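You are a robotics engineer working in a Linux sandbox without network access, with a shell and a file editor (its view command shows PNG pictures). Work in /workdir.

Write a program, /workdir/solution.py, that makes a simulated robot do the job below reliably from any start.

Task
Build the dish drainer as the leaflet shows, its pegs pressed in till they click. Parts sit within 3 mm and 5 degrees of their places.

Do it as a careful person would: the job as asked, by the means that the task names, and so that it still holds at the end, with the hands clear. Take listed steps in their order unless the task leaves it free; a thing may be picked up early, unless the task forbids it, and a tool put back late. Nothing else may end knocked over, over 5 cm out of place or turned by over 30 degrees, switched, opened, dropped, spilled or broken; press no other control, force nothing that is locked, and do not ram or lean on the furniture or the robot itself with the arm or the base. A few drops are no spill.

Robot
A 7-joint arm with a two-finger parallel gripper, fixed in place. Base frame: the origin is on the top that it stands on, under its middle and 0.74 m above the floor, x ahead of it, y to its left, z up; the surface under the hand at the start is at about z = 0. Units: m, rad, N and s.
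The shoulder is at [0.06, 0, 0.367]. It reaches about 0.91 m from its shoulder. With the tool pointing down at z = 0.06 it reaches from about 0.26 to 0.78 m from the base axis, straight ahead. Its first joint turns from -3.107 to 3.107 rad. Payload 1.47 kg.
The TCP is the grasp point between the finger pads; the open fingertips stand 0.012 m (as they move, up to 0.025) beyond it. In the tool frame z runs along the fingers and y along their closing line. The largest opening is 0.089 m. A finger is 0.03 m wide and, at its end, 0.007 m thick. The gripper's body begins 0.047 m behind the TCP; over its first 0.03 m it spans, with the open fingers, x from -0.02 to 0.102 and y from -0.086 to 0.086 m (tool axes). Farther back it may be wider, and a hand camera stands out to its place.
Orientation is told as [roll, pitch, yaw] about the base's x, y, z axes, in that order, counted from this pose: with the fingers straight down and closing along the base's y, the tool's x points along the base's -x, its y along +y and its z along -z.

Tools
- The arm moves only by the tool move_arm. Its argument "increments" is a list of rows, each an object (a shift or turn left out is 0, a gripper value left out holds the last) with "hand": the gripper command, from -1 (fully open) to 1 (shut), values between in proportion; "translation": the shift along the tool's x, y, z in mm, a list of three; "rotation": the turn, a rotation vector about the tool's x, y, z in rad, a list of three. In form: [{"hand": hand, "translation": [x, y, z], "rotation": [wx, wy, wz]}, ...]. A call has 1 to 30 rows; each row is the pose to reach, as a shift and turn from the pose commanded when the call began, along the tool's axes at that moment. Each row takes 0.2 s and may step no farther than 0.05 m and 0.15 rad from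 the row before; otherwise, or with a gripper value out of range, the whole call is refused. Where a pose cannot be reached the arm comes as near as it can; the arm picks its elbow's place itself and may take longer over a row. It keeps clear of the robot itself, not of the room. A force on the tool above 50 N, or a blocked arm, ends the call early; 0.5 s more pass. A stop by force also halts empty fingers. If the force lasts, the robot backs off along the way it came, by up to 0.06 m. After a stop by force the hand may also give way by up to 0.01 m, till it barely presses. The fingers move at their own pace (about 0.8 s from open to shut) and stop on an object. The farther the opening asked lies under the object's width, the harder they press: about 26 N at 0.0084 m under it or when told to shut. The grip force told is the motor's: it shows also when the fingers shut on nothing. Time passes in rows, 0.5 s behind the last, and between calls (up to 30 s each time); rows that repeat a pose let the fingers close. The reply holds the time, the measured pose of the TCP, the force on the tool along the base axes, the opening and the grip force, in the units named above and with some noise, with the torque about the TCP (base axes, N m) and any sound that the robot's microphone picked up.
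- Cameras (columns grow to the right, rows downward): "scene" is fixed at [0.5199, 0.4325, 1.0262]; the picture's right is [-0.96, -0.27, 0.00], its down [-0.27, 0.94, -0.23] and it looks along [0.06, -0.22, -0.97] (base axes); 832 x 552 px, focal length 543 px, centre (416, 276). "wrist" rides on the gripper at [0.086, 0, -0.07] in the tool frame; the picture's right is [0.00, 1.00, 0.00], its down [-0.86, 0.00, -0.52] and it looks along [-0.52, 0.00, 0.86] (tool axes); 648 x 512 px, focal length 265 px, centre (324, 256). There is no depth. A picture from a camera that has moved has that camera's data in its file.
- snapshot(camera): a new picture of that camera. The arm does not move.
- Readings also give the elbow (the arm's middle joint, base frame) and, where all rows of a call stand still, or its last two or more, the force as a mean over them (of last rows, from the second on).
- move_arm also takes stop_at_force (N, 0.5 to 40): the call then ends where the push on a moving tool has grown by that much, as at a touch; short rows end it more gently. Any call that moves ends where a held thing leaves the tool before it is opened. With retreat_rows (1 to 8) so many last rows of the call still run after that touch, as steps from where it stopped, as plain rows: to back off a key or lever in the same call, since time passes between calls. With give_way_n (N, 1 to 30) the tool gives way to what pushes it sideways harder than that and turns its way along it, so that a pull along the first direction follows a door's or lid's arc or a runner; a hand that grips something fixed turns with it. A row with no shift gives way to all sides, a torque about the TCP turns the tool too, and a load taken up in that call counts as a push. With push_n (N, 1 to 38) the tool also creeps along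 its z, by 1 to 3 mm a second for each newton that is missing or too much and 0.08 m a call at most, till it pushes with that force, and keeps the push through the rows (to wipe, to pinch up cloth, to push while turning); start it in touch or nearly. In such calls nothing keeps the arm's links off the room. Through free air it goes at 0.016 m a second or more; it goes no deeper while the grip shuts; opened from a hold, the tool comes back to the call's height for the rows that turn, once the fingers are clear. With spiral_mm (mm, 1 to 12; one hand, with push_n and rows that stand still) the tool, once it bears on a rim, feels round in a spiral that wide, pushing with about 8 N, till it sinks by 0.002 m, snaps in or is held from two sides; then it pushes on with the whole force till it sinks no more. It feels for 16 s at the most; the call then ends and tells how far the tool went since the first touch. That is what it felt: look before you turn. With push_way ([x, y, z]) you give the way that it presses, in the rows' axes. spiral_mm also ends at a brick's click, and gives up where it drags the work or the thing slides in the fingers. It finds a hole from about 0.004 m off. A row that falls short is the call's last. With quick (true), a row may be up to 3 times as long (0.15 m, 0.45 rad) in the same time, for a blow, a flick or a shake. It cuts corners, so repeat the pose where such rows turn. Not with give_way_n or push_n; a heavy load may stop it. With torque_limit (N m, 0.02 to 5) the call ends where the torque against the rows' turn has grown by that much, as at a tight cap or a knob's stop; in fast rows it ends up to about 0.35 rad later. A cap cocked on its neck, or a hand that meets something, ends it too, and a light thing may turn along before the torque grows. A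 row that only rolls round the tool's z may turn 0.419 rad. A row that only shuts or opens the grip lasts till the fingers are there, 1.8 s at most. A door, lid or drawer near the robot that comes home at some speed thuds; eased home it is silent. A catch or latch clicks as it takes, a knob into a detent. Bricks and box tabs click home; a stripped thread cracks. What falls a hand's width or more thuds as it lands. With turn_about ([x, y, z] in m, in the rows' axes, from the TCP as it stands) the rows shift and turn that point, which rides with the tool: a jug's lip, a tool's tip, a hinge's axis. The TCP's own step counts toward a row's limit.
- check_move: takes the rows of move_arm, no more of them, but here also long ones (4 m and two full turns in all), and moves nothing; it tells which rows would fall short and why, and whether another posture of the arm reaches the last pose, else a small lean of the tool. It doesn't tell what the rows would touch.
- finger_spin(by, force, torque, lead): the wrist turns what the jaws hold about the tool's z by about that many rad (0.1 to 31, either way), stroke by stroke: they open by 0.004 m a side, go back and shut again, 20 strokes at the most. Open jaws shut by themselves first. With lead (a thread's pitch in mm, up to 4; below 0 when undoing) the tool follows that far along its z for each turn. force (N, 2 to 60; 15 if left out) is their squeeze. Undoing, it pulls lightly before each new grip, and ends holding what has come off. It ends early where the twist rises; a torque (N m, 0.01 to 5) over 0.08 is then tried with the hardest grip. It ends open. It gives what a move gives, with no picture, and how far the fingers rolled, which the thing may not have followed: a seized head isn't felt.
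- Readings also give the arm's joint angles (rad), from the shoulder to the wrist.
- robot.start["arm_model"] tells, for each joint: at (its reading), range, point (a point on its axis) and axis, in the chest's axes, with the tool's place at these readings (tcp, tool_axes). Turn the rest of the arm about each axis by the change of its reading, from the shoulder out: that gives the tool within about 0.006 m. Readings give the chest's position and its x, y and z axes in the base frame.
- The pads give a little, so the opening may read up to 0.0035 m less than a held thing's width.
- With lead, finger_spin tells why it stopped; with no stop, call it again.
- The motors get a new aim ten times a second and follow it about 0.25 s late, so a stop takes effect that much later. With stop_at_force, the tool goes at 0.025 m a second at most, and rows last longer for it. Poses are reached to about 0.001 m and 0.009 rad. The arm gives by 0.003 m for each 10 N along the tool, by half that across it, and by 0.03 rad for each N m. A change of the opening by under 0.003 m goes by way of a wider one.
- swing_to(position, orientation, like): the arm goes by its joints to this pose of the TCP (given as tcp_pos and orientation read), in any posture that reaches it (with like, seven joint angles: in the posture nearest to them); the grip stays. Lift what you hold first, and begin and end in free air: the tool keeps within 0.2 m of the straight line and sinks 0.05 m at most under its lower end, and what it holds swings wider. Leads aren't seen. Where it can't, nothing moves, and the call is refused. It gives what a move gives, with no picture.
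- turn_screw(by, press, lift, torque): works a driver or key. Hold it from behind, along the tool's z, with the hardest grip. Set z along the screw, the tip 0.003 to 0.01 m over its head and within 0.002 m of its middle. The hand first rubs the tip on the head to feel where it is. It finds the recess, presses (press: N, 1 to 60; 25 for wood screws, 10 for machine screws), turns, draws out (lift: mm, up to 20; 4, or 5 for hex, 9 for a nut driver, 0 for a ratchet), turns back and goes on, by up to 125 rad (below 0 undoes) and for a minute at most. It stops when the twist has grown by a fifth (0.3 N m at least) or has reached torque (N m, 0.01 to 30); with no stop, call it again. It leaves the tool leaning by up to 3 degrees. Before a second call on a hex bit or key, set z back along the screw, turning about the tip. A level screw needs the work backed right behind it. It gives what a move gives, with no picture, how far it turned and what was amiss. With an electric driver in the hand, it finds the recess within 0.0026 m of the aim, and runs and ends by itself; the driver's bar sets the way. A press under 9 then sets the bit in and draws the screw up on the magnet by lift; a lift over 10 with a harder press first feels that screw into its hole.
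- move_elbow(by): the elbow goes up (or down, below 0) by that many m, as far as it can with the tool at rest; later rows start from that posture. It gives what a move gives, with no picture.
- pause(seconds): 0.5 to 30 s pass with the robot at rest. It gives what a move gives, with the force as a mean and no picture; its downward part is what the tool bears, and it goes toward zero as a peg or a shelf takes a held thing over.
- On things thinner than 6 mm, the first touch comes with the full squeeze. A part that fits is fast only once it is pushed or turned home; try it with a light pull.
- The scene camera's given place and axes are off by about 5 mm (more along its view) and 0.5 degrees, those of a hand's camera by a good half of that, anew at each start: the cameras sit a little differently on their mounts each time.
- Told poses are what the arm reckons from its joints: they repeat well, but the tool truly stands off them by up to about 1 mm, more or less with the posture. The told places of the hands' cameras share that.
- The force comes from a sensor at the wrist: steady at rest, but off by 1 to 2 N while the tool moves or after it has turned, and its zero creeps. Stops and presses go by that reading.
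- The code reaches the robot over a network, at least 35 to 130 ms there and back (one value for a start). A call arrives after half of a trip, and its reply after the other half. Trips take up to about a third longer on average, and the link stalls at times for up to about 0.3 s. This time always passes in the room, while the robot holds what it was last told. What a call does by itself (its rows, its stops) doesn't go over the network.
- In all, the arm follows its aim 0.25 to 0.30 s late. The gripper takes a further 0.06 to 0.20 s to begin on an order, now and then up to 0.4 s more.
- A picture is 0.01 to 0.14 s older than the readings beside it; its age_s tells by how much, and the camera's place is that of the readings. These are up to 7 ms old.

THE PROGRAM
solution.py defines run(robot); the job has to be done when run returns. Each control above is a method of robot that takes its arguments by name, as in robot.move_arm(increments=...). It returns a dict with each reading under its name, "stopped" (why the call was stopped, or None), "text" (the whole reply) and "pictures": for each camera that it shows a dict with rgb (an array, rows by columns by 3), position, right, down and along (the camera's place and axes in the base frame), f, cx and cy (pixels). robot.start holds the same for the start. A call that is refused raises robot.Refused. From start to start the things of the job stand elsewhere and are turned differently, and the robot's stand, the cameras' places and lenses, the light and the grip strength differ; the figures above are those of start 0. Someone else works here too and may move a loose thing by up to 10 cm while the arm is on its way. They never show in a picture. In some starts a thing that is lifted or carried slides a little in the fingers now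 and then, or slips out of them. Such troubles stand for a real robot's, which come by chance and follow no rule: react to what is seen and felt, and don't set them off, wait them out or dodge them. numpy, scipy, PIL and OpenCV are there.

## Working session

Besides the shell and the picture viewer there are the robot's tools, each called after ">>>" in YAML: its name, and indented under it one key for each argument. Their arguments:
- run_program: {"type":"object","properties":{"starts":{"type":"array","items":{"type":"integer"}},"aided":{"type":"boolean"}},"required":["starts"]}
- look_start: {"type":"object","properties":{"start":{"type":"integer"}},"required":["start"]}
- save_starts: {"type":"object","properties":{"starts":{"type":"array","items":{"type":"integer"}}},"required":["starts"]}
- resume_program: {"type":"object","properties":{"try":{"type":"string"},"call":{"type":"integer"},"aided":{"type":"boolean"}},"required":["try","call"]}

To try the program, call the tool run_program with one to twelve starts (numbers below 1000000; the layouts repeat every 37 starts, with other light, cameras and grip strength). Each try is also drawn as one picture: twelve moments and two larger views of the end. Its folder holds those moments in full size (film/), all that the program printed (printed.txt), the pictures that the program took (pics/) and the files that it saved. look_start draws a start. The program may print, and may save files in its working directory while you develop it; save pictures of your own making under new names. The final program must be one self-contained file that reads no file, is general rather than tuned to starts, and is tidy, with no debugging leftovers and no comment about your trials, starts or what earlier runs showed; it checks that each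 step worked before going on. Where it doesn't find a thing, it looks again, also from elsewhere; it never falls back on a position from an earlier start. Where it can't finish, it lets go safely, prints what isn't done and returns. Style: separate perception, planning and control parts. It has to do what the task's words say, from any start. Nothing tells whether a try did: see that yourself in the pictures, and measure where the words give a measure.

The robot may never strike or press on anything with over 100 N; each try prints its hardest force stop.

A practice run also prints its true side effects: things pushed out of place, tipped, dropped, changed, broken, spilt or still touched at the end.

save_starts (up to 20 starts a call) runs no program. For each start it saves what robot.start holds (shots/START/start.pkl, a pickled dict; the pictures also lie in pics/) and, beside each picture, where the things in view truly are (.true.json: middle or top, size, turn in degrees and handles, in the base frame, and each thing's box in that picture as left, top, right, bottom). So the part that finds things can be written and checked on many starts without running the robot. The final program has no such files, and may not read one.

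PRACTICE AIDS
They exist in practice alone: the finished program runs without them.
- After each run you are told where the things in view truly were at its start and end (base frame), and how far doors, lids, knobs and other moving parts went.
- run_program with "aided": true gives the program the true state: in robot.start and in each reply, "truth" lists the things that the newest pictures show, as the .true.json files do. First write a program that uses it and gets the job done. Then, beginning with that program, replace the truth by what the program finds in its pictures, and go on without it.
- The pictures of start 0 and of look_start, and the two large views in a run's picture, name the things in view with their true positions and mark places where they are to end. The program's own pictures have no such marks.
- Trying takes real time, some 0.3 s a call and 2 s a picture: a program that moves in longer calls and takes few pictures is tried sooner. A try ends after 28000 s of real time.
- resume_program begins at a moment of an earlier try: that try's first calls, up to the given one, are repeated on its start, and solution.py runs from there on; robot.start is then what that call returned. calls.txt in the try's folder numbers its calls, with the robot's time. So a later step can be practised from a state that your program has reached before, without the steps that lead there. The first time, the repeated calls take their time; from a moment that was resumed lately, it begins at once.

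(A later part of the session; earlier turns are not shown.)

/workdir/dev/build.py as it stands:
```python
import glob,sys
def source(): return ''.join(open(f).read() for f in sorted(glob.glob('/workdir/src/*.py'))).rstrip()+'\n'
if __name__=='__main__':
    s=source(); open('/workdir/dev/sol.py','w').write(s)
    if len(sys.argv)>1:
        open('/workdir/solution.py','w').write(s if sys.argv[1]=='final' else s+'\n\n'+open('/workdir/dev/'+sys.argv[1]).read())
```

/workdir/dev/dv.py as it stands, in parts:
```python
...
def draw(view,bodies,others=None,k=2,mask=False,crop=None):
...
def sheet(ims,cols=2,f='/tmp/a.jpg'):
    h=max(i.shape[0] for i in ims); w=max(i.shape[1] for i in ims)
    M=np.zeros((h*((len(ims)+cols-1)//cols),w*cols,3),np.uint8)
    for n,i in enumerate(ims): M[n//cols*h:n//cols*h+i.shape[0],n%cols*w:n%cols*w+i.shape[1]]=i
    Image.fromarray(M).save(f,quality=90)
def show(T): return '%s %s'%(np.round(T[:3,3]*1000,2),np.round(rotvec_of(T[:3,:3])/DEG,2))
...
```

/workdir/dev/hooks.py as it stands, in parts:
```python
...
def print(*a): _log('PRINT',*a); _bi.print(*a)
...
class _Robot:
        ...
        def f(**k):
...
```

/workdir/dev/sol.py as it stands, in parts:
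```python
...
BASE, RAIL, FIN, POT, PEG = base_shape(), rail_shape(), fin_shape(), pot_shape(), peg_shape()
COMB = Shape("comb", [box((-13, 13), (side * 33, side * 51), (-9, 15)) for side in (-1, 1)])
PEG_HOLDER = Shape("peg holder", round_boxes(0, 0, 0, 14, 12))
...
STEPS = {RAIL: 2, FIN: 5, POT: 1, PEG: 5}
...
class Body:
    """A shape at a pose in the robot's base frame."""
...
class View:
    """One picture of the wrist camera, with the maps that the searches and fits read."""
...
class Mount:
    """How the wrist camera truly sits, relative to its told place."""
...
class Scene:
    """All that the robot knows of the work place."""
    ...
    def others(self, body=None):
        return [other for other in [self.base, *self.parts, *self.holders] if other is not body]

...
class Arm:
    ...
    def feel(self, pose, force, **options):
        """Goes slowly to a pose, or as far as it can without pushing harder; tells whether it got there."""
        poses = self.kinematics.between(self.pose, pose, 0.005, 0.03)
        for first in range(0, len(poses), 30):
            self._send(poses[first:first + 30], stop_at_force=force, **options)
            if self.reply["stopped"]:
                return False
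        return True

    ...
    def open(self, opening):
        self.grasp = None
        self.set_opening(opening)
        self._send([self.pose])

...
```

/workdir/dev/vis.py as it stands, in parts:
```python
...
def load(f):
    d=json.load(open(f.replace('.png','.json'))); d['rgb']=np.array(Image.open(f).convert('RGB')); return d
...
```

```bash
cd /workdir/runs/009_start0; awk '/PLAN e[0-9]* peg/{f=1} f' log.txt | grep -v '       [a-z]* 0\.' | sed 's/cpu *[0-9]* *\. //; s/stop_at_force/sf/; s/the force on the tool changed by as much as was asked/FORCE/' | cut -c1-260 | head -75
```

```text
673.3 c375 cpu 64 PLAN e57 peg [429.0, 282.0, 52.0] hold [0.0, 0.0, 85.0] depth 44 cant 0 open 32 pick (210, [-0.0, -0.0]) place (195, [0.0, 0.0])
678.2 c376 move_ 13  [0.4294, 0.2828, 0.1547] F [-0.2, 1.2, -0.9] w 0.0317 0.1 q [-1.58, 2.15, -1.39, 1.44, 0.97]
678.2 c377 cpu 64 REFIT e58 take peg 0.70 d [-0.0, -0.1, 0.1] [0.4, 0.2, -0.0] err [-0.5, -0.1, -1.5] tilt 0.4/0
679.4 c378 move_ 2  [0.43, 0.2807, 0.1424] F [-0.4, 1.2, -0.9] w 0.0317 0.0 q [-1.61, 2.15, -1.41, 1.42, 0.97]
680.2 c379 move_ 1  [0.4297, 0.2817, 0.1423] F [-0.4, 1.5, -0.9] w 0.0317 0.0 q [-1.61, 2.15, -1.41, 1.42, 0.97]
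682.8 c380 move_ 10 {'sf': 10} [0.4294, 0.2819, 0.0926] F [0.1, -0.1, 0.3] w 0.0317 0.2 q [-1.72, 2.14, -1.51, 1.36, 0.98]
684.0 c381 move_ 1  [0.4294, 0.2819, 0.0926] F [0.1, -0.2, 0.2] w 0.0157 26.2 q [-1.72, 2.14, -1.51, 1.36, 0.98]
685.8 c382 move_ 6 {'sf': 35} [0.4285, 0.2817, 0.1205] F [0.0, 0.0, -0.3] w 0.0157 26.1 q [-1.66, 2.15, -1.45, 1.39, 0.98]
688.5 c383 move_ 10  [0.646, 0.205, 0.1381] F [-0.4, 0.0, -0.5] w 0.0157 25.4 q [-1.7, 1.47, -1.4, 1.46, 0.68]
688.5 c384 cpu 65 REFIT e59 measure_in_hand peg 0.71 d [0.4, -0.5, -0.1] [-0.4, -0.5, -0.8] err [-0.5, -0.3, -2.0] tilt 0.6/0
688.5 c384 cpu 65 base 0.68 [528.8, 129.9, 21.8] [0.0, 0.0, -0.0]
689.7 c385 move_ 2  [0.6449, 0.2036, 0.1279] F [0.1, 0.1, -0.3] w 0.0157 25.9 q [-1.71, 1.47, -1.41, 1.45, 0.68]
690.5 c386 move_ 1  [0.6448, 0.2039, 0.1264] F [0.1, 0.0, -0.1] w 0.0157 25.6 q [-1.71, 1.45, -1.4, 1.45, 0.66]
692.1 c387 move_ 5 {'sf': 8} [0.6456, 0.2043, 0.1117] F [-0.5, -1.4, 6.6] w 0.0157 26.3 q [-1.73, 1.47, -1.43, 1.42, 0.68]
694.3 c388 move_ 8 {'push_n': 25} [0.6484, 0.205, 0.0939] F [0.7, -1.5, 17.0] w 0.0152 25.3 q [-1.75, 1.46, -1.45, 1.38, 0.68] heard: snap
694.3 c388 cpu 65 INSERT True [4.5, 1.0, -13.5] clicked True
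696.1 c389 move_ 1  [0.6479, 0.2049, 0.094] F [0.2, 0.0, -0.3] w 0.028 0.1 q [-1.76, 1.47, -1.45, 1.38, 0.68]
697.5 c390 move_ 4  [0.6444, 0.2043, 0.1432] F [-0.2, 0.1, -0.1] w 0.028 0.1 q [-1.7, 1.47, -1.37, 1.46, 0.67]
697.5 c390 cpu 65 PRINT pegs: the arm fell short of its aim
698.5 c391 move_ 1  [0.6444, 0.2044, 0.1433] F [-0.1, 0.2, -0.3] w 0.04 0.0 q [-1.7, 1.47, -1.37, 1.46, 0.67]
700.7 c392 move_ 8 {'sf': 25} [0.6444, 0.2034, 0.1828] F [0.1, -0.1, 0.0] w 0.04 0.0 q [-1.66, 1.45, -1.32, 1.51, 0.66]
702.8 c393 move_ 7  [0.7494, 0.1499, 0.2112] F [0.3, 0.2, 0.2] w 0.0883 0.1 q [-1.69, 1.26, -1.47, 1.35, 0.78]
707.0 c395 move_ 17  [0.7384, 0.1602, 0.1924] F [0.5, -1.5, 1.3] w 0.0883 0.1 q [-1.75, 1.16, -1.37, 1.41, 2.31]
709.5 c397 move_ 9  [0.5286, 0.1195, 0.1903] F [0.9, -1.3, 1.3] w 0.0883 0.1 q [-1.71, 1.91, -1.3, 1.7, 2.74]
711.8 c399 move_ 7  [0.3594, 0.1503, 0.2431] F [0.5, -1.6, 1.1] w 0.0883 0.0 q [-1.21, 2.54, -1.1, 1.5, 2.91]
716.2 c401 move_ 17  [0.3382, 0.1595, 0.2415] F [0.2, -0.1, -0.1] w 0.0883 0.0 q [-1.18, 2.56, -1.18, 1.71, 1.46]
719.9 c403 move_ 15  [0.3598, 0.2394, 0.2416] F [0.5, -1.4, 1.2] w 0.0883 0.1 q [-1.22, 2.35, -1.31, 1.81, 0.05]
722.7 c405 move_ 10  [0.5486, 0.1806, 0.1911] F [0.9, -1.3, 1.3] w 0.0883 0.0 q [-1.44, 2.03, -1.4, 1.38, -0.59]
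727.2 c407 move_ 18  [0.5479, 0.1297, 0.2016] F [0.2, -0.2, 0.0] w 0.0883 0.0 q [-1.49, 1.97, -1.34, 1.55, 1.05]
727.2 c408 cpu 66 base 0.66 [529.4, 130.2, 21.9] [0.0, 0.0, 0.0]
727.2 c408 cpu 66 FOUND e60 {}
727.2 c408 cpu 67 FOUND e61 {}
727.2 c408 cpu 67 PLAN e62 peg [646.0, 204.0, 54.0] hold [0.0, 0.0, 85.0] depth 44 cant 0 open 32 pick (195, [0.0, 1.0]) place (210, [0.0, 0.0])
731.9 c409 move_ 8  [0.6485, 0.2044, 0.1565] F [0.1, -0.3, 0.2] w 0.032 0.0 q [-1.64, 1.41, -1.39, 1.54, 0.67]
731.9 c410 cpu 67 REFIT e63 take peg 0.47 d [-6.1, -1.6, -0.8] [1.7, -3.5, -0.1] err [-6.9, -1.2, -15.3] tilt 3.0/1
733.1 c411 move_ 2  [0.6363, 0.1999, 0.143] F [0.2, -0.3, 0.1] w 0.032 0.0 q [-1.65, 1.58, -1.45, 1.44, 0.73]
733.9 c412 move_ 1  [0.6363, 0.1997, 0.1431] F [0.2, -0.2, 0.0] w 0.032 0.1 q [-1.65, 1.58, -1.45, 1.44, 0.73]
736.5 c413 move_ 10 {'sf': 10} [0.6379, 0.2019, 0.0938] F [-0.2, 0.1, 0.1] w 0.032 0.0 q [-1.71, 1.56, -1.52, 1.39, 0.73]
737.7 c414 move_ 1  [0.638, 0.2014, 0.0937] F [-0.2, -1.1, 0.2] w 0.0152 25.8 q [-1.71, 1.56, -1.52, 1.39, 0.73]
739.5 c415 move_ 6 {'sf': 35} [0.6386, 0.2022, 0.1226] F [0.0, 0.0, -0.3] w 0.0152 26.3 q [-1.67, 1.57, -1.48, 1.42, 0.72] heard: pop
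742.3 c416 move_ 10  [0.4128, 0.2036, 0.1363] F [0.1, 0.0, -0.2] w 0.0152 26.0 q [-1.57, 2.36, -1.46, 1.45, 0.91]
742.3 c417 cpu 68 REFIT e64 measure_in_hand peg 0.70 d [7.0, 4.0, 13.3] [-1.3, 4.2, -0.9] err [-0.0, -0.5, -1.4] tilt 4.2/4
742.3 c417 cpu 68 base 0.60 [529.5, 130.0, 21.7] [0.0, 0.0, 0.0]
743.8 c418 move_ 3  [0.4047, 0.1997, 0.113] F [0.2, -0.2, 0.0] w 0.0152 25.9 q [-1.64, 2.45, -1.59, 1.36, 0.92]
744.5 c419 move_ 1  [0.405, 0.1988, 0.1132] F [0.3, -0.4, 0.0] w 0.0152 25.8 q [-1.64, 2.45, -1.59, 1.36, 0.92]
746.4 c420 move_ 5 {'sf': 8} [0.405, 0.1987, 0.097] F [-0.1, 0.2, -1.7] w 0.0152 25.6 q [-1.69, 2.44, -1.64, 1.35, 0.93] stopped in row 5: FORCE; the commanded pose now lies on the ro
748.5 c421 move_ 8 {'push_n': 25} [0.4076, 0.2005, 0.0852] F [0.0, -0.3, 19.2] w 0.0152 25.6 q [-1.72, 2.44, -1.68, 1.32, 0.93] heard: snap
748.5 c421 cpu 68 INSERT True [3.1, 2.0, -7.9] clicked True
750.4 c422 move_ 1  [0.4073, 0.2003, 0.0855] F [-0.1, 0.1, 0.0] w 0.028 0.2 q [-1.72, 2.44, -1.68, 1.32, 0.93]
751.8 c423 move_ 4  [0.4005, 0.1956, 0.1365] F [-0.2, 0.4, -0.2] w 0.028 0.1 q [-1.57, 2.46, -1.52, 1.39, 0.91]
751.8 c423 cpu 68 PRINT pegs: the arm fell short of its aim
753.0 c424 move_ 1  [0.4008, 0.1957, 0.1365] F [0.0, 0.3, 0.0] w 0.04 0.1 q [-1.57, 2.46, -1.52, 1.39, 0.91]
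755.2 c425 move_ 8 {'sf': 25} [0.3989, 0.1942, 0.1766] F [0.1, 0.1, -0.2] w 0.04 0.1 q [-1.45, 2.46, -1.41, 1.44, 0.89]
757.9 c426 move_ 10  [0.7495, 0.1496, 0.2122] F [-0.1, 0.1, -0.2] w 0.0888 0.1 q [-1.63, 1.26, -1.53, 1.4, 0.78]
762.2 c428 move_ 17  [0.7398, 0.1596, 0.1918] F [0.4, -1.0, 0.9] w 0.0888 0.0 q [-1.68, 1.16, -1.45, 1.45, 2.32]
764.7 c430 move_ 9  [0.5292, 0.1206, 0.192] F [0.6, -1.1, 1.2] w 0.0888 0.2 q [-1.65, 1.9, -1.35, 1.79, 2.75]
766.9 c432 move_ 7  [0.3586, 0.1505, 0.2413] F [-0.1, -1.4, 0.8] w 0.0888 0.1 q [-1.2, 2.53, -1.16, 1.6, 2.95]
770.6 c434 move_ 15  [0.3401, 0.1592, 0.2411] F [-0.2, 0.1, -0.2] w 0.0888 0.0 q [-1.17, 2.55, -1.23, 1.79, 1.49]
774.4 c436 move_ 15  [0.3595, 0.2403, 0.2414] F [0.4, -1.1, 1.0] w 0.0888 0.1 q [-1.2, 2.34, -1.34, 1.88, 0.07]
777.1 c438 move_ 10  [0.5493, 0.1798, 0.1924] F [0.4, -1.2, 0.9] w 0.0888 0.0 q [-1.45, 2.03, -1.39, 1.36, -0.59]
781.5 c440 move_ 18  [0.5502, 0.1299, 0.2014] F [-0.2, 0.3, -0.3] w 0.0888 0.0 q [-1.51, 1.96, -1.32, 1.53, 1.05]
781.5 c441 cpu 69 base 0.66 [529.4, 130.2, 21.7] [0.0, 0.0, 0.0]
781.5 c441 cpu 70 FOUND e65 {}
781.5 c441 cpu 70 FOUND e66 {}
781.5 c441 cpu 71 PLAN e67 peg [414.0, 204.0, 56.0] hold [0.0, 0.0, 85.0] depth 44 cant 0 open 32 pick (210, [-1.0, 2.0]) place (195, [0.0, 0.0])
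786.8 c442 move_ 9  [0.415, 0.2057, 0.1581] F [-0.2, 0.2, -0.1] w 0.0312 0.0 q [-1.52, 2.31, -1.37, 1.5, 0.88]
786.8 c443 cpu 71 REFIT e68 take peg 0.46 d [-3.9, -3.1, 1.4] [1.5, -2.5, 2.2] err [-5.1, -3.6, -11.9] tilt 1.1/1
788.0 c444 move_ 2  [0.4094, 0.1994, 0.1473] F [-0.1, 0.1, -0.1] w 0.0312 0.0 q [-1.55, 2.39, -1.44, 1.44, 0.9]
788.8 c445 move_ 1  [0.4088, 0.2007, 0.1463] F [-0.1, 0.2, 0.2] w 0.0312 0.0 q [-1.55, 2.39, -1.45, 1.44, 0.91]
791.4 c446 move_ 10 {'sf': 10} [0.409, 0.201, 0.0974] F [0.0, -0.1, 0.2] w 0.0312 0.0 q [-1.68, 2.38, -1.57, 1.37, 0.93]
792.6 c447 move_ 1  [0.4089, 0.201, 0.0974] F [-0.3, -0.1, 0.2] w 0.0152 25.4 q [-1.68, 2.38, -1.57, 1.37, 0.93]
794.4 c448 move_ 6 {'sf': 35} [0.4091, 0.2014, 0.1248] F [0.1, 0.1, -0.1] w 0.0152 25.6 q [-1.61, 2.39, -1.49, 1.4, 0.92] heard: pop
797.1 c449 move_ 10  [0.6449, 0.2048, 0.137] F [0.0, 0.1, -0.7] w 0.0152 26.4 q [-1.66, 1.46, -1.43, 1.49, 0.69]
797.1 c450 cpu 71 REFIT e69 measure_in_hand peg 0.56 d [4.3, 0.9, 2.5] [3.2, -7.5, 1.7] err [-2.8, -0.3, -9.5] tilt 8.1/3
797.1 c450 cpu 71 base 0.67 [528.7, 130.0, 21.9] [0.0, 0.0, -0.0]
```

```bash
cd /workdir/runs/009_start0; sed -n '1,3p;385,392p' calls.txt | cut -c1-400; ls pics | head; grep -h 'c3[12] \|c40 \|c74 ' log.txt | cut -c100-400; cat ../../dev/exp2.py | head -60
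```

```text
1 1.2 s move_arm
2 5.0 s swing_to
3 5.0 s snapshot
385 689.7 s move_arm
386 690.5 s move_arm
387 692.1 s move_arm
388 694.3 s move_arm
389 696.1 s move_arm
390 697.5 s move_arm
391 698.5 s move_arm
392 700.7 s move_arm
000_scene.json
000_scene.png
000_wrist.json
000_wrist.png
003_wrist.json
003_wrist.png
006_wrist.json
006_wrist.png
009_wrist.json
009_wrist.png
.0221 25.9 q [-2.52, 2.01, -0.73, 0.62, 0.61] stopped in row 4: the force on the tool changed by as much as was asked; the commanded pose now lies on the ro
, 0.4] w 0.0221 25.8 q [-2.54, 2.0, -0.76, 0.61, 0.62] the tool went since the first touch: [-0.0003, -0.0002, -0.0103] stopped in row 8: it sank and bears again, or is held from two sides; the commanded pose is now the measured o

.0384 0.0 q [-2.61, 2.79, -1.06, 0.18, 3.06] out of reach, approached as far as the arm can: row 4 (row 4: joint 1, 7 at its end (1 is at the shoulder); sh
 -0.3] w 0.0221 25.7 q [-1.02, 1.76, 1.19, 0.99, -0.43] the tool went since the first touch: [-0.0012, -0.0001, -0.0095] stopped in row 8: it sank and bears again, or is held from two sides; the commanded pose is now the measured o

import sys,os,builtins
sys.path.insert(0,'/workdir/dev')
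from kin import *
def run(robot):
    a=Arm(robot); k=Kin(robot.start)
    by=[t for t in robot.start['truth'] if t['name']=='drainer base']
    out=open('log.txt','w')
    a.go([a.p[0],a.p[1],0.38]); swing(a,k,[0.58,0.05,0.34],pose(180))
    def shot(p,yaw,lean=0,tw=0):
        a.go(p,pose(yaw,lean,tw)); m1=a.meas(); r=a.snap(); r['width']=a.last['width']; r['tcp']=a.last['tcp_pos']; r['q']=a.last['joint angles']
        a.last=robot.pause(seconds=0.5); m2=a.meas()
        print(np.round((m1[0]-a.p)*1000,1),np.round((m2[0]-a.p)*1000,1),np.round(Rot.from_matrix(m1[1]@a.R.T).as_rotvec(),3),np.round(Rot.from_matrix(m2[1]@a.R.T).as_rotvec(),3),r['q'],file=out)
        return r
    r=shot([0.58,0.05,0.30],180)
    by=[t for t in r['truth'] if t['name']=='drainer base'][0]['centre'][1]
    shot([0.53,by,0.19],180); shot([0.53,by,0.19],270); a.go(a.p,pose(180)); shot([0.53,by,0.19],90)
    shot([0.71,by+0.03,0.19],90)
    shot([0.34,by+0.06,0.22],90); shot([0.34,by+0.06,0.22],180); shot([0.34,by+0.06,0.22],270)
    a.save()
```

```bash
cd /workdir/runs; ls 007_start1 008_start2; head -c 2500 007_start1/printed.txt; cat ../dev/lib0.py | head -70
```

```text
007_start1:
calls.txt
film
film.png
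log.txt
pics
printed.txt
shots.pkl
solution.py

008_start2:
calls.txt
film
film.png
log.txt
pics
printed.txt
shots.pkl
solution.py
!! t: 24.4
tcp_pos: [0.5703, 0.0088, 0.0542]
orientation: [0.0, 0.0, 3.142]
ft_force: [0.0, -0.3, -0.1]
wrist_torque: [-0.03, -0.04, -0.04]
width: 0.0221
gripper_force: 27.6
joint angles: [-0.463, 0.7, 0.464, 2.032, -0.592, 0.543, 0.426]
elbow: [0.2719, -0.0791, 0.5609]
joints allow a turn about the tool's z of: [3.665, -3.84]
chest position: [-0.0001, 0.0, 0.367]
chest axes: [[1.0, 0.0, 0.0], [0.0, 1.0, 0.0], [0.0, 0.0, 1.0]]
stopped in row 6: the force on the tool changed by as much as was asked; the commanded pose now lies on the row's line, as far along as the tool got
!! t: 45.7
tcp_pos: [0.5357, 0.0886, 0.0579]
orientation: [0.004, 0.011, 3.142]
ft_force: [0.5, -0.6, -0.2]
wrist_torque: [0.0, -0.05, 0.02]
width: 0.0221
gripper_force: 27.7
joint angles: [-0.241, 0.609, 0.391, 2.155, -0.527, 0.459, 0.564]
elbow: [0.2661, -0.03, 0.5798]
joints allow a turn about the tool's z of: [3.665, -4.014]
chest position: [-0.0001, 0.0, 0.367]
chest axes: [[1.0, 0.0, 0.0], [0.0, 1.0, 0.0], [0.0, 0.0, 1.0]]
stopped in row 6: the force on the tool changed by as much as was asked; the commanded pose now lies on the row's line, as far along as the tool got
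!! t: 63.3
tcp_pos: [0.5028, 0.0489, 0.1125]
orientation: [0.011, -0.007, 1.569]
ft_force: [-0.1, -0.2, 0.5]
wrist_torque: [0.07, -0.03, 0.03]
width: 0.006
gripper_force: 27.4
joint angles: [-0.103, 0.335, 0.201, 2.328, -0.122, 0.496, 1.768]
elbow: [0.205, -0.005, 0.627]
joints allow a turn about the tool's z of: [2.094, -5.411]
chest position: [-0.0001, 0.0, 0.367]
chest axes: [[1.0, 0.0, 0.0], [0.0, 1.0, 0.0], [0.0, 0.0, 1.0]]
stopped in row 8: the force on the tool changed by as much as was asked; the commanded pose now lies on the row's line, as far along as the tool got
!! t: 81.3
tcp_pos: [0.5368, 0.0495, 0.1094]
orientation: [0.002, 0.004, 1.57]
ft_force: [-0.3, -0.2, 0.2]
wrist_torque: [-0.04, 0.02, 0.01]
width: 0.006
gripper_force: 27.6
joint angles: [-0.065, 0.419, 0.164, 2.203, -0.136, 0.531, 1.773]
elbow: [0.227, -0.0019, 0.614]
joints allow a turn about the tool's z of: [2.094, -5.411]
chest position: [-0.0001, 0.0, 0.367]
chest axes: [[1.0, 0.0, 0.0], [0.0, 1.0, 0.0], [0.0, 0.0, 1.0]]
stopped in row 8: the force on the tool changed by as much as was asked; the commanded pose now lies on the row's line, as far along as the tool got
!! t: 89.5
tcp_pos: [0.7971, 0.0955, 0.0974]
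orientation: [-0.129, 0.001, 1.573]
ft_force: [-4.2, -0.1, 1.7]
mean force: [-2.24, -0.06, 0.91]
wrist_torque: [-0.02, 0.33, 0.01]import numpy as np, math, pickle
from scipy.spatial.transform import Rotation as Rot
DOWN=np.diag([-1.,1.,-1.])
def rv(v): return Rot.from_rotvec(v).as_matrix()
def Rx(a): return rv([a,0,0])
def Ry(a): return rv([0,a,0])
def Rz(a): return rv([0,0,a])
def rpy2R(o): return Rot.from_euler('xyz',o).as_matrix()@DOWN
def R2rpy(R): return Rot.from_matrix(R@DOWN.T).as_euler('xyz')
class Arm:
    def __init__(s,robot):
        s.r=robot; s.last=robot.start
        s.p=np.array(s.last['tcp_pos']); s.R=rpy2R(s.last['orientation']); s.hand=-1
        s.shots=[]
    def meas(s): return np.array(s.last['tcp_pos']), rpy2R(s.last['orientation'])
    def rows(s,way,step=0.045,turn=0.14):
        out=[]; p0,R0=s.p,s.R
        for p,R in way:
            p=np.array(p,float); w=Rot.from_matrix(R0.T@R).as_rotvec()
            n=max(1,int(math.ceil(max(np.linalg.norm(p-p0)/step,np.linalg.norm(w)/turn))))
            for i in range(1,n+1): out.append((p0+(p-p0)*i/n,R0@rv(w*i/n)))
            p0,R0=p,R
        return out
    def send(s,poses,hand=None,**kw):
        if hand is not None: s.hand=hand
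        for k in range(0,len(poses),30):
            ch=poses[k:k+30]
            inc=[dict(hand=float(s.hand),translation=[float(x) for x in s.R.T@(p-s.p)*1000],rotation=[float(x) for x in Rot.from_matrix(s.R.T@R).as_rotvec()]) for p,R in ch]
            s.last=s.r.move_arm(increments=inc,**kw)
            s.p,s.R=ch[-1]
            pm,Rm=s.meas()
            if s.last['stopped'] or np.linalg.norm(pm-s.p)>0.003:
                print('!!',s.last['text']); s.p,s.R=pm,Rm
                break
        return s.last
    def go(s,p,R=None,hand=None,step=0.045,**kw):
        return s.send(s.rows([(p,s.R if R is None else R)],step),hand,**kw)
    def snap(s,cam='wrist',name=''):
        r=s.r.snapshot(camera=cam)
        s.shots.append((name,cam,r))
        return r
    def save(s): pickle.dump(s.shots,open('shots.pkl','wb'))
```

```bash
cd /workdir/runs; for s in 1 4 13; do grep -A9 '^!! t' 007_start$s/printed.txt | grep 't:\|tcp_pos\|joint angles\|elbow' | paste - - - - | sed 's/joint angles//; s/tcp_pos://' | cut -c1-170; echo; done; python3 - <<'E'
import pickle
s=pickle.load(open('/workdir/shots/0/start.pkl','rb'))
for k,v in s['arm_model'].items(): print(k,v)
for n in range(0,12):
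    s=pickle.load(open(f'/workdir/shots/{n}/start.pkl','rb')); print(n,s['joint angles'],s['elbow'],s['tcp_pos'])
E
```

```text
!! t: 24.4	 [0.5703, 0.0088, 0.0542]	: [-0.463, 0.7, 0.464, 2.032, -0.592, 0.543, 0.426]	elbow: [0.2719, -0.0791, 0.5609]
!! t: 45.7	 [0.5357, 0.0886, 0.0579]	: [-0.241, 0.609, 0.391, 2.155, -0.527, 0.459, 0.564]	elbow: [0.2661, -0.03, 0.5798]
!! t: 63.3	 [0.5028, 0.0489, 0.1125]	: [-0.103, 0.335, 0.201, 2.328, -0.122, 0.496, 1.768]	elbow: [0.205, -0.005, 0.627]
!! t: 81.3	 [0.5368, 0.0495, 0.1094]	: [-0.065, 0.419, 0.164, 2.203, -0.136, 0.531, 1.773]	elbow: [0.227, -0.0019, 0.614]
!! t: 89.5	 [0.7971, 0.0955, 0.0974]	: [0.093, 1.244, 0.096, 0.778, -0.129, 0.995, 1.752]	elbow: [0.3529, 0.032, 0.412]
!! t: 95.1	 [0.5721, 0.049, 0.1373]	: [-0.063, 0.433, 0.161, 2.073, -0.11, 0.632, 1.742]	elbow: [0.2301, -0.0022, 0.611]
!! t: 97.4	 [0.5718, 0.0492, 0.1155]	: [-0.049, 0.483, 0.145, 2.07, -0.122, 0.592, 1.752]	elbow: [0.242, -0.0011, 0.602]
!! t: 112.6	 [0.6047, 0.0482, 0.1188]	: [-0.049, 0.557, 0.145, 1.934, -0.126, 0.649, 1.747]	elbow: [0.259, -0.0021, 0.5879]
!! t: 120.2	 [0.8623, 0.0959, 0.0955]	: [0.106, 1.347, 0.051, 0.714, -0.147, 0.651, 1.775]	elbow: [0.3548, 0.0339, 0.381]
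!! t: 125.2	 [0.6386, 0.0496, 0.1428]	: [-0.044, 0.6, 0.15, 1.777, -0.133, 0.761, 1.744]	elbow: [0.2681, -0.0009, 0.58]
!! t: 128.3	 [0.6385, 0.0485, 0.1165]	: [-0.037, 0.649, 0.136, 1.782, -0.136, 0.707, 1.745]	elbow: [0.279, -0.0011, 0.5689]
!! t: 147.3	 [0.421, 0.0407, 0.1033]	: [-0.106, 0.297, 0.412, 2.456, -0.88, 0.794, -0.522]	elbow: [0.1931, 0.0069, 0.6331]
!! t: 164.4	 [0.6483, 0.1541, 0.1205]	: [-0.002, 0.749, 0.312, 1.625, -0.29, 0.81, 0.431]	elbow: [0.2962, 0.0161, 0.5481]
!! t: 181.0	 [0.5866, 0.1541, 0.1095]	: [-0.019, 0.611, 0.323, 1.906, -0.3, 0.674, 0.49]	elbow: [0.2689, 0.0129, 0.5789]
!! t: 182.0	 [0.588, 0.1546, 0.1093]	: [-0.017, 0.614, 0.321, 1.902, -0.304, 0.67, 0.49]	elbow: [0.27, 0.013, 0.5782]
!! t: 184.6	 [0.5859, 0.1538, 0.1629]	: [-0.042, 0.501, 0.358, 1.901, -0.246, 0.784, 0.452]	elbow: [0.2451, 0.011, 0.5999]
!! t: 197.2	 [0.5311, 0.1545, 0.1119]	: [-0.058, 0.476, 0.372, 2.135, -0.311, 0.578, 0.538]	elbow: [0.239, 0.009, 0.605]
!! t: 198.3	 [0.5325, 0.1545, 0.1092]	: [-0.056, 0.487, 0.367, 2.129, -0.314, 0.572, 0.539]	elbow: [0.2411, 0.0089, 0.603]
!! t: 200.9	 [0.5303, 0.1541, 0.1648]	: [-0.098, 0.351, 0.424, 2.135, -0.222, 0.695, 0.475]	elbow: [0.2069, 0.007, 0.6261]
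!! t: 213.9	 [0.4716, 0.1542, 0.1087]	: [-0.11, 0.363, 0.442, 2.344, -0.321, 0.496, 0.592]	elbow: [0.2098, 0.0059, 0.6239]
!! t: 214.9	 [0.4749, 0.1546, 0.1085]	: [-0.105, 0.367, 0.435, 2.34, -0.332, 0.487, 0.599]	elbow: [0.211, 0.0059, 0.6229]
!! t: 218.3	 [0.4734, 0.1529, 0.1634]	: [-0.166, 0.208, 0.517, 2.346, -0.178, 0.62, 0.487]	elbow: [0.1681, 0.008, 0.644]
!! t: 231.4	 [0.4138, 0.1553, 0.1213]	: [-0.173, 0.325, 0.536, 2.33, -0.099, 0.778, 0.438]	elbow: [0.199, 0.0032, 0.63]

!! t: 25.1	 [0.5705, -0.0418, 0.0539]	: [-0.597, 0.721, 0.504, 2.016, -0.641, 0.567, 0.36]	elbow: [0.2631, -0.1069, 0.5571]
!! t: 46.0	 [0.536, 0.0384, 0.0633]	: [-0.202, 0.552, 0.258, 2.192, -0.326, 0.431, 0.312]	elbow: [0.255, -0.0269, 0.59]
!! t: 63.8	 [0.5013, 0.0002, 0.1095]	: [-0.017, 0.323, 0.016, 2.356, -0.005, 0.463, 1.576]	elbow: [0.2028, -0.0019, 0.628]
!! t: 79.7	 [0.5365, -0.0006, 0.1088]	: [0.0, 0.408, -0.002, 2.215, -0.002, 0.522, 1.571]	elbow: [0.2248, 0.0001, 0.6151]
!! t: 95.8	 [0.5694, -0.0013, 0.1158]	: [0.009, 0.466, -0.012, 2.091, 0.009, 0.579, 1.56]	elbow: [0.2391, 0.0011, 0.6049]
!! t: 111.8	 [0.6047, -0.0017, 0.1167]	: [0.016, 0.557, -0.019, 1.929, 0.019, 0.661, 1.557]	elbow: [0.2601, 0.0021, 0.588]
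!! t: 127.8	 [0.638, -0.0008, 0.1188]	: [0.028, 0.641, -0.031, 1.778, 0.023, 0.724, 1.557]	elbow: [0.277, 0.0041, 0.5711]
!! t: 145.7	 [0.4205, -0.0098, 0.1038]	: [0.014, 0.244, 0.152, 2.515, -0.897, 0.691, -0.613]	elbow: [0.1812, 0.0099, 0.6389]
!! t: 161.5	 [0.6468, 0.1045, 0.1212]	: [0.051, 0.689, 0.145, 1.691, -0.129, 0.766, 0.253]	elbow: [0.2859, 0.0191, 0.5599]
!! t: 178.9	 [0.5883, 0.105, 0.1214]	: [0.051, 0.536, 0.152, 1.957, -0.124, 0.661, 0.279]	elbow: [0.2539, 0.018, 0.5922]
!! t: 195.2	 [0.5289, 0.1041, 0.1105]	: [0.03, 0.419, 0.182, 2.203, -0.143, 0.531, 0.325]	elbow: [0.2259, 0.0152, 0.614]
!! t: 196.2	 [0.5305, 0.1043, 0.1082]	: [0.033, 0.428, 0.18, 2.196, -0.148, 0.529, 0.326]	elbow: [0.228, 0.0151, 0.6122]
!! t: 199.6	 [0.5286, 0.1035, 0.1638]	: [0.014, 0.29, 0.206, 2.197, -0.098, 0.661, 0.291]	elbow: [0.1931, 0.0131, 0.6331]
!! t: 214.7	 [0.4725, 0.1041, 0.1117]	: [-0.017, 0.29, 0.248, 2.414, -0.157, 0.45, 0.363]	elbow: [0.1929, 0.01, 0.6331]
!! t: 215.9	 [0.4737, 0.1044, 0.1096]	: [-0.012, 0.3, 0.243, 2.409, -0.164, 0.445, 0.37]	elbow: [0.1951, 0.0108, 0.632]
!! t: 218.5	 [0.4712, 0.1039, 0.1649]	: [-0.049, 0.138, 0.291, 2.409, -0.059, 0.602, 0.291]	elbow: [0.1511, 0.011, 0.6501]
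!! t: 232.8	 [0.4152, 0.1042, 0.1101]	: [-0.01, 0.286, 0.258, 2.379, -0.012, 0.74, 0.26]	elbow: [0.192, 0.0117, 0.6339]
!! t: 234.0	 [0.4163, 0.1046, 0.1073]	: [-0.005, 0.297, 0.257, 2.377, -0.021, 0.731, 0.267]	elbow: [0.194, 0.0131, 0.6322]
!! t: 236.6	 [0.4144, 0.1046, 0.1635]	: [-0.017, 0.14, 0.274, 2.37, 0.031, 0.89, 0.237]	elbow: [0.1509, 0.0131, 0.65]

!! t: 24.3	 [0.5703, -0.0914, 0.0548]	: [-0.674, 0.724, 0.49, 1.995, -0.62, 0.571, 0.246]	elbow: [0.254, -0.1242, 0.5561]
!! t: 46.3	 [0.5355, -0.0116, 0.0535]	: [-0.326, 0.579, 0.271, 2.187, -0.37, 0.419, 0.243]	elbow: [0.2569, -0.0519, 0.5849]
!! t: 64.3	 [0.502, -0.0501, 0.1102]	: [-0.173, 0.33, 0.056, 2.342, -0.031, 0.469, 1.477]	elbow: [0.203, -0.022, 0.627]
!! t: 82.1	 [0.5366, -0.0512, 0.1101]	: [-0.148, 0.41, 0.04, 2.21, -0.035, 0.522, 1.489]	elbow: [0.2231, -0.022, 0.615]
!! t: 89.9	 [0.7975, -0.0054, 0.0964]	: [-0.019, 1.208, 0.023, 0.845, -0.021, 0.967, 1.569]	elbow: [0.353, -0.0038, 0.4222]
!! t: 95.5	 [0.5719, -0.0505, 0.1373]	: [-0.131, 0.426, 0.035, 2.079, -0.028, 0.623, 1.492]	elbow: [0.2281, -0.0199, 0.612]
!! t: 96.9	 [0.5721, -0.0508, 0.1307]	: [-0.131, 0.442, 0.033, 2.079, -0.026, 0.607, 1.491]	elbow: [0.231, -0.0211, 0.6099]
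!! t: 113.0	 [0.6045, -0.0514, 0.1176]	: [-0.108, 0.557, 0.016, 1.929, -0.014, 0.651, 1.485]	elbow: [0.2581, -0.0211, 0.588]
!! t: 130.5	 [0.6383, -0.0505, 0.1173]	: [-0.087, 0.651, 0.002, 1.763, -0.003, 0.73, 1.487]	elbow: [0.2782, -0.019, 0.5681]
!! t: 148.3	 [0.42, -0.0601, 0.1053]	: [-0.154, 0.229, 0.168, 2.539, -0.995, 0.648, -0.667]	elbow: [0.1771, -0.0091, 0.6409]
!! t: 163.9	 [0.6463, 0.0548, 0.1215]	: [-0.084, 0.674, 0.202, 1.728, -0.18, 0.752, 0.204]	elbow: [0.283, -0.008, 0.5639]
!! t: 179.7	 [0.589, 0.0543, 0.1209]	: [-0.122, 0.527, 0.234, 1.986, -0.195, 0.651, 0.237]	elbow: [0.2521, -0.0108, 0.595]
!! t: 196.1	 [0.5297, 0.0539, 0.1105]	: [-0.19, 0.412, 0.293, 2.229, -0.23, 0.527, 0.284]	elbow: [0.2231, -0.016, 0.6151]
!! t: 197.1	 [0.5298, 0.0539, 0.1075]	: [-0.187, 0.421, 0.288, 2.227, -0.236, 0.522, 0.286]	elbow: [0.2261, -0.016, 0.6142]
!! t: 199.8	 [0.528, 0.0538, 0.164]	: [-0.222, 0.276, 0.337, 2.231, -0.148, 0.654, 0.225]	elbow: [0.1881, -0.011, 0.635]
!! t: 212.1	 [0.4729, 0.0538, 0.1199]	: [-0.246, 0.253, 0.354, 2.443, -0.192, 0.468, 0.267]	elbow: [0.1817, -0.012, 0.6379]
!! t: 228.3	 [0.4132, 0.0542, 0.1105]	: [-0.244, 0.262, 0.368, 2.424, -0.094, 0.731, 0.202]	elbow: [0.184, -0.011, 0.6368]
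!! t: 229.4	 [0.4147, 0.0541, 0.1075]	: [-0.241, 0.278, 0.365, 2.417, -0.101, 0.728, 0.208]	elbow: [0.1879, -0.012, 0.6349]
!! t: 232.0	 [0.4127, 0.0544, 0.1649]	: [-0.258, 0.106, 0.393, 2.41, -0.009, 0.888, 0.145]	elbow: [0.142, -0.001, 0.6529]

at [1.5132, -0.57875, -1.23098, 2.3171, -0.60964, 1.12068, -2.50507]
range [[-3.05433, 3.05433], [-2.02458, 2.05949], [-3.05433, 3.05433], [-0.05236, 3.15905], [-3.05433, 3.05433], [-1.65806, 3.10669], [-3.05433, 3.05433]]
point [[0.06, 0.0, 0.0], [0.06, 0.0, 0.0], [0.0508, -0.16, 0.2453], [0.101, -0.1482, 0.2549], [0.3976, 0.0159, 0.1633], [0.3976, 0.0159, 0.1633], [0.4588, 0.0611, 0.0663]]
axis [[0.0, 0.0, 1.0], [-0.9983, 0.0576, 0.0], [-0.0315, -0.5461, 0.8371], [-0.2874, 0.8071, 0.5157], [0.7242, 0.5355, -0.4345], [-0.5945, 0.8041, 0.0], [0.0005, 0.0004, -1.0]]
slides [False, False, False, False, False, False, False]
tcp [0.4589, 0.0612, -0.0835]
tool_axes [[-1.0, -0.0001, -0.0005], [-0.0001, 1.0, 0.0004], [0.0005, 0.0004, -1.0]]
0 [1.513, -0.579, -1.23, 2.318, -0.609, 1.121, -2.505] [0.101, -0.1481, 0.6219] [0.4589, 0.0613, 0.2835]
1 [0.904, -0.105, 0.099, 2.126, 0.012, 1.117, -2.145] [0.0691, 0.0199, 0.6641] [0.2955, 0.3719, 0.3373]
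2 [1.299, -0.466, -0.826, 2.243, -0.356, 1.248, -2.496] [0.0699, -0.1071, 0.645] [0.4248, 0.1267, 0.3581]
3 [1.778, -0.89, -1.283, 2.103, -0.852, 1.44, -2.349] [0.154, -0.203, 0.5629] [0.4923, 0.0563, 0.3225]
4 [0.59, 0.056, 0.127, 2.019, -0.009, 1.066, -2.421] [0.113, 0.044, 0.6568] [0.4241, 0.316, 0.3123]
5 [-1.042, -0.251, 0.641, 2.276, 0.169, 1.075, 2.642] [0.071, 0.0442, 0.661] [0.4403, -0.1429, 0.319]
6 [0.977, -0.096, 0.105, 2.29, 0.012, 0.948, -2.066] [0.0689, 0.0229, 0.664] [0.2578, 0.3747, 0.28]
7 [1.524, -0.813, -1.038, 2.323, -0.695, 1.37, -2.314] [0.0958, -0.1962, 0.5881] [0.4195, 0.0817, 0.3309]
8 [0.6, 0.051, 0.106, 1.951, -0.005, 1.14, -2.433] [0.112, 0.0429, 0.6569] [0.4308, 0.3155, 0.3376]
9 [-0.445, -0.04, 0.089, 2.297, 0.005, 0.883, 2.782] [0.099, -0.013, 0.6619] [0.4641, -0.1501, 0.2578]
10 [1.012, -0.408, -0.449, 2.358, -0.188, 1.162, -2.47] [0.0411, -0.0741, 0.6551] [0.3789, 0.1764, 0.3418]
11 [-1.937, -0.824, 1.328, 1.925, 0.796, 1.501, 2.354] [0.1819, 0.175, 0.5752] [0.5181, -0.0853, 0.3584]
```

```bash
cd /workdir/runs; for d in 007* 008* 009*; do echo $d $(stat -c %y $d/solution.py | cut -c12-19) $(stat -c %y $d/log.txt | cut -c12-19) $(stat -c %y $d/film.png | cut -c12-19) $(tail -1 $d/calls.txt); done; cd 009_start0; grep -n 'leant\|heard' log.txt | sed 's/cpu.*\] //' | cut -c1-150; grep 'INSPECT\|PRINT\|pot' log.txt | grep -v '       pot' | cut -c1-250 | sed -n '5,22p'
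```

```text
007_start1 05:03:45 05:10:41 00:00:00 172 237.7 s snapshot
007_start10 05:03:20 05:09:55 00:00:00 172 245.0 s snapshot
007_start11 05:02:53 05:09:27 00:00:00 174 243.7 s snapshot
007_start12 05:02:54 05:09:40 00:00:00 172 241.3 s snapshot
007_start13 05:02:55 05:09:28 00:00:00 172 235.1 s snapshot
007_start14 05:03:20 05:09:58 00:00:00 172 243.2 s snapshot
007_start16 05:03:47 05:10:33 00:00:00 172 239.2 s snapshot
007_start3 05:03:46 05:10:12 00:00:00 176 240.6 s snapshot
007_start4 05:02:54 05:09:38 00:00:00 172 239.7 s snapshot
007_start5 05:03:18 05:10:00 00:00:00 172 253.6 s snapshot
007_start8 05:03:44 05:10:37 00:00:00 174 248.2 s snapshot
007_start9 05:03:17 05:09:58 00:00:00 172 251.3 s snapshot
008_start15 05:30:39 05:31:10 00:00:00 27 34.6 s pause
008_start2 05:30:56 05:31:25 00:00:00 27 35.5 s pause
008_start20 05:30:56 05:31:25 00:00:00 27 34.6 s pause
008_start24 05:30:56 05:31:27 00:00:00 27 35.2 s pause
008_start27 05:30:40 05:31:11 00:00:00 27 36.0 s pause
008_start28 05:30:40 05:31:11 00:00:00 27 37.3 s pause
008_start43 05:30:56 05:31:25 00:00:00 27 34.9 s pause
008_start7 05:30:40 05:31:10 00:00:00 27 36.0 s pause
009_start0 05:43:15 06:04:15 00:00:00 520 921.2 s move_arm
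180:255.1 c138 the forearm leant on something, up to 18 N
504:694.3 c388 heard: snap
542:739.5 c415 heard: pop
549:748.5 c421 heard: snap
587:794.4 c448 heard: pop
655:864.6 c486 heard: snap
693:910.2 c513 heard: pop
699:918.4 c518 heard: snap
342.4 c197 cpu 41 PRINT fins: the fin is not seated
412.9 c235 cpu 47 PRINT fins: a fin is no longer in its seat
458.1 c259 cpu 50 PRINT fins: a fin is no longer in its seat
458.1 c259 cpu 51 PLAN e45 pot [198.0, 105.0, 55.0] hold [-0.0, -0.0, 73.0] depth 44 cant 0 open 82 pick (225, [-16.0, 16.0]) place (225, [-16.0, 16.0])
463.6 c261 cpu 52 REFIT e46 take pot 0.79 d [-0.2, -0.9, -0.6] [-0.0, -0.4, 1.0] err [-0.6, -0.6, -1.1] tilt 0.3/0
474.6 c268 cpu 52 REFIT e47 measure_in_hand pot 0.68 d [-0.8, -0.6, -0.0] [0.6, -0.8, -0.5] err [-1.7, -1.2, -0.6] tilt 1.0/1
480.3 c273 cpu 52 REFIT e48 seat_part pot 0.62 d [1.2, 0.6, 0.4] [0.1, -0.1, 0.3] err [-0.4, -0.6, -1.0] tilt 0.1/0
494.0 c279 cpu 53 PRINT pots: a fin is no longer in its seat
538.7 c303 cpu 56 PRINT pots: a fin is no longer in its seat
583.4 c327 cpu 59 PRINT pots: a fin is no longer in its seat
628.0 c351 cpu 61 PRINT pots: a fin is no longer in its seat
673.3 c375 cpu 63 PRINT pots: a fin is no longer in its seat
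697.5 c390 cpu 65 PRINT pegs: the arm fell short of its aim
751.8 c423 cpu 68 PRINT pegs: the arm fell short of its aim
806.0 c455 cpu 71 PRINT pegs: the arm fell short of its aim
867.5 c488 cpu 82 PRINT pegs: the arm fell short of its aim
921.2 c520 cpu 85 PRINT pegs: the arm fell short of its aim
```

```bash
cd /workdir/dev; cat >> dv.py <<'E'

SH={s.name:s for s in (BASE,RAIL,FIN,POT,PEG,COMB,PEG_HOLDER)}
class Run:
    def __init__(s,name):
        d=glob.glob(f'/workdir/runs/{name}')[0]; s.raw,s.events,s.start=pickle.load(open(d+'/dump.pkl','rb')); s.mount=Mount(); s.cache={}
        for e in s.events:
            if e[0]=='find': s.mount.error=e[2]['mount']; break
    def view(s,n):
        if n not in s.cache:
            x=s.raw[n]; v=View(x['pic'],x['tool'],x['w'],s.mount); v.raw=x['pic']['rgb']; v.n=n; v.truth=x['truth']; s.cache[n]=v
        return s.cache[n]
    def bycall(s,*c): return [s.view(n) for n,x in enumerate(s.raw) if any(a<=x['call']<=b for a,b in [k if isinstance(k,tuple) else (k,k) for k in c])]
    def scene(s,e):
        ev=s.events[e]; st=ev[2] if ev[0]=='find' else ev[1]; sc=Scene(); sc.mount=s.mount; sc.clutter=st['clutter']
        for n,T in st['bodies']:
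            b=Body(SH[n],T)
            if n=='base': sc.base=b
            elif b.shape in STEPS: sc.parts.append(b)
            else: sc.holders.append(b)
        return sc
    def refit(s,e):
        _,ns,n,pre,post,oth,m,lee=s.events[e]
        return [s.view(i) for i in ns],Body(SH[n],pre),Body(SH[n],post),[Body(SH[a],T) for a,T in oth],lee
E
cat > /tmp/t1.py <<'E'
from dv import *
R=Run('009_start0'); sc=R.scene(45); V=R.bycall((274,279)); print(len(V))
for p in sc.parts:
    if p.shape is FIN: print(show(p.pose),[round(f(p,V,sc.others(p)),2) for f in (edge_support,colour_support)])
ims=[draw(v,[p for p in sc.parts if p.shape is FIN],sc.others(),k=1) for v in V]
for e in (26,28,33):
    v,a,b,o,l=R.refit(e); ims.append(draw(v[0],[b],o,k=1))
sheet(ims,3)
E
./py /tmp/t1.py
```

```text
3
[501.37  99.07  34.55] [ 0.02 -0.05 -0.16] [np.float64(0.82), np.float64(0.58)]
[535.4   98.84  34.74] [ 0.01 -0.1  -0.04] [np.float64(0.88), np.float64(0.46)]
[569.49  98.17  34.61] [ 0.15 -0.22 -0.27] [np.float64(0.85), np.float64(0.55)]
[603.35  98.14  34.61] [ 0.35 -0.04 -0.29] [np.float64(0.87), np.float64(0.38)]
[637.11  99.39  34.15] [-0.06  0.02  0.06] [np.float64(0.84), np.float64(0.43)]
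```

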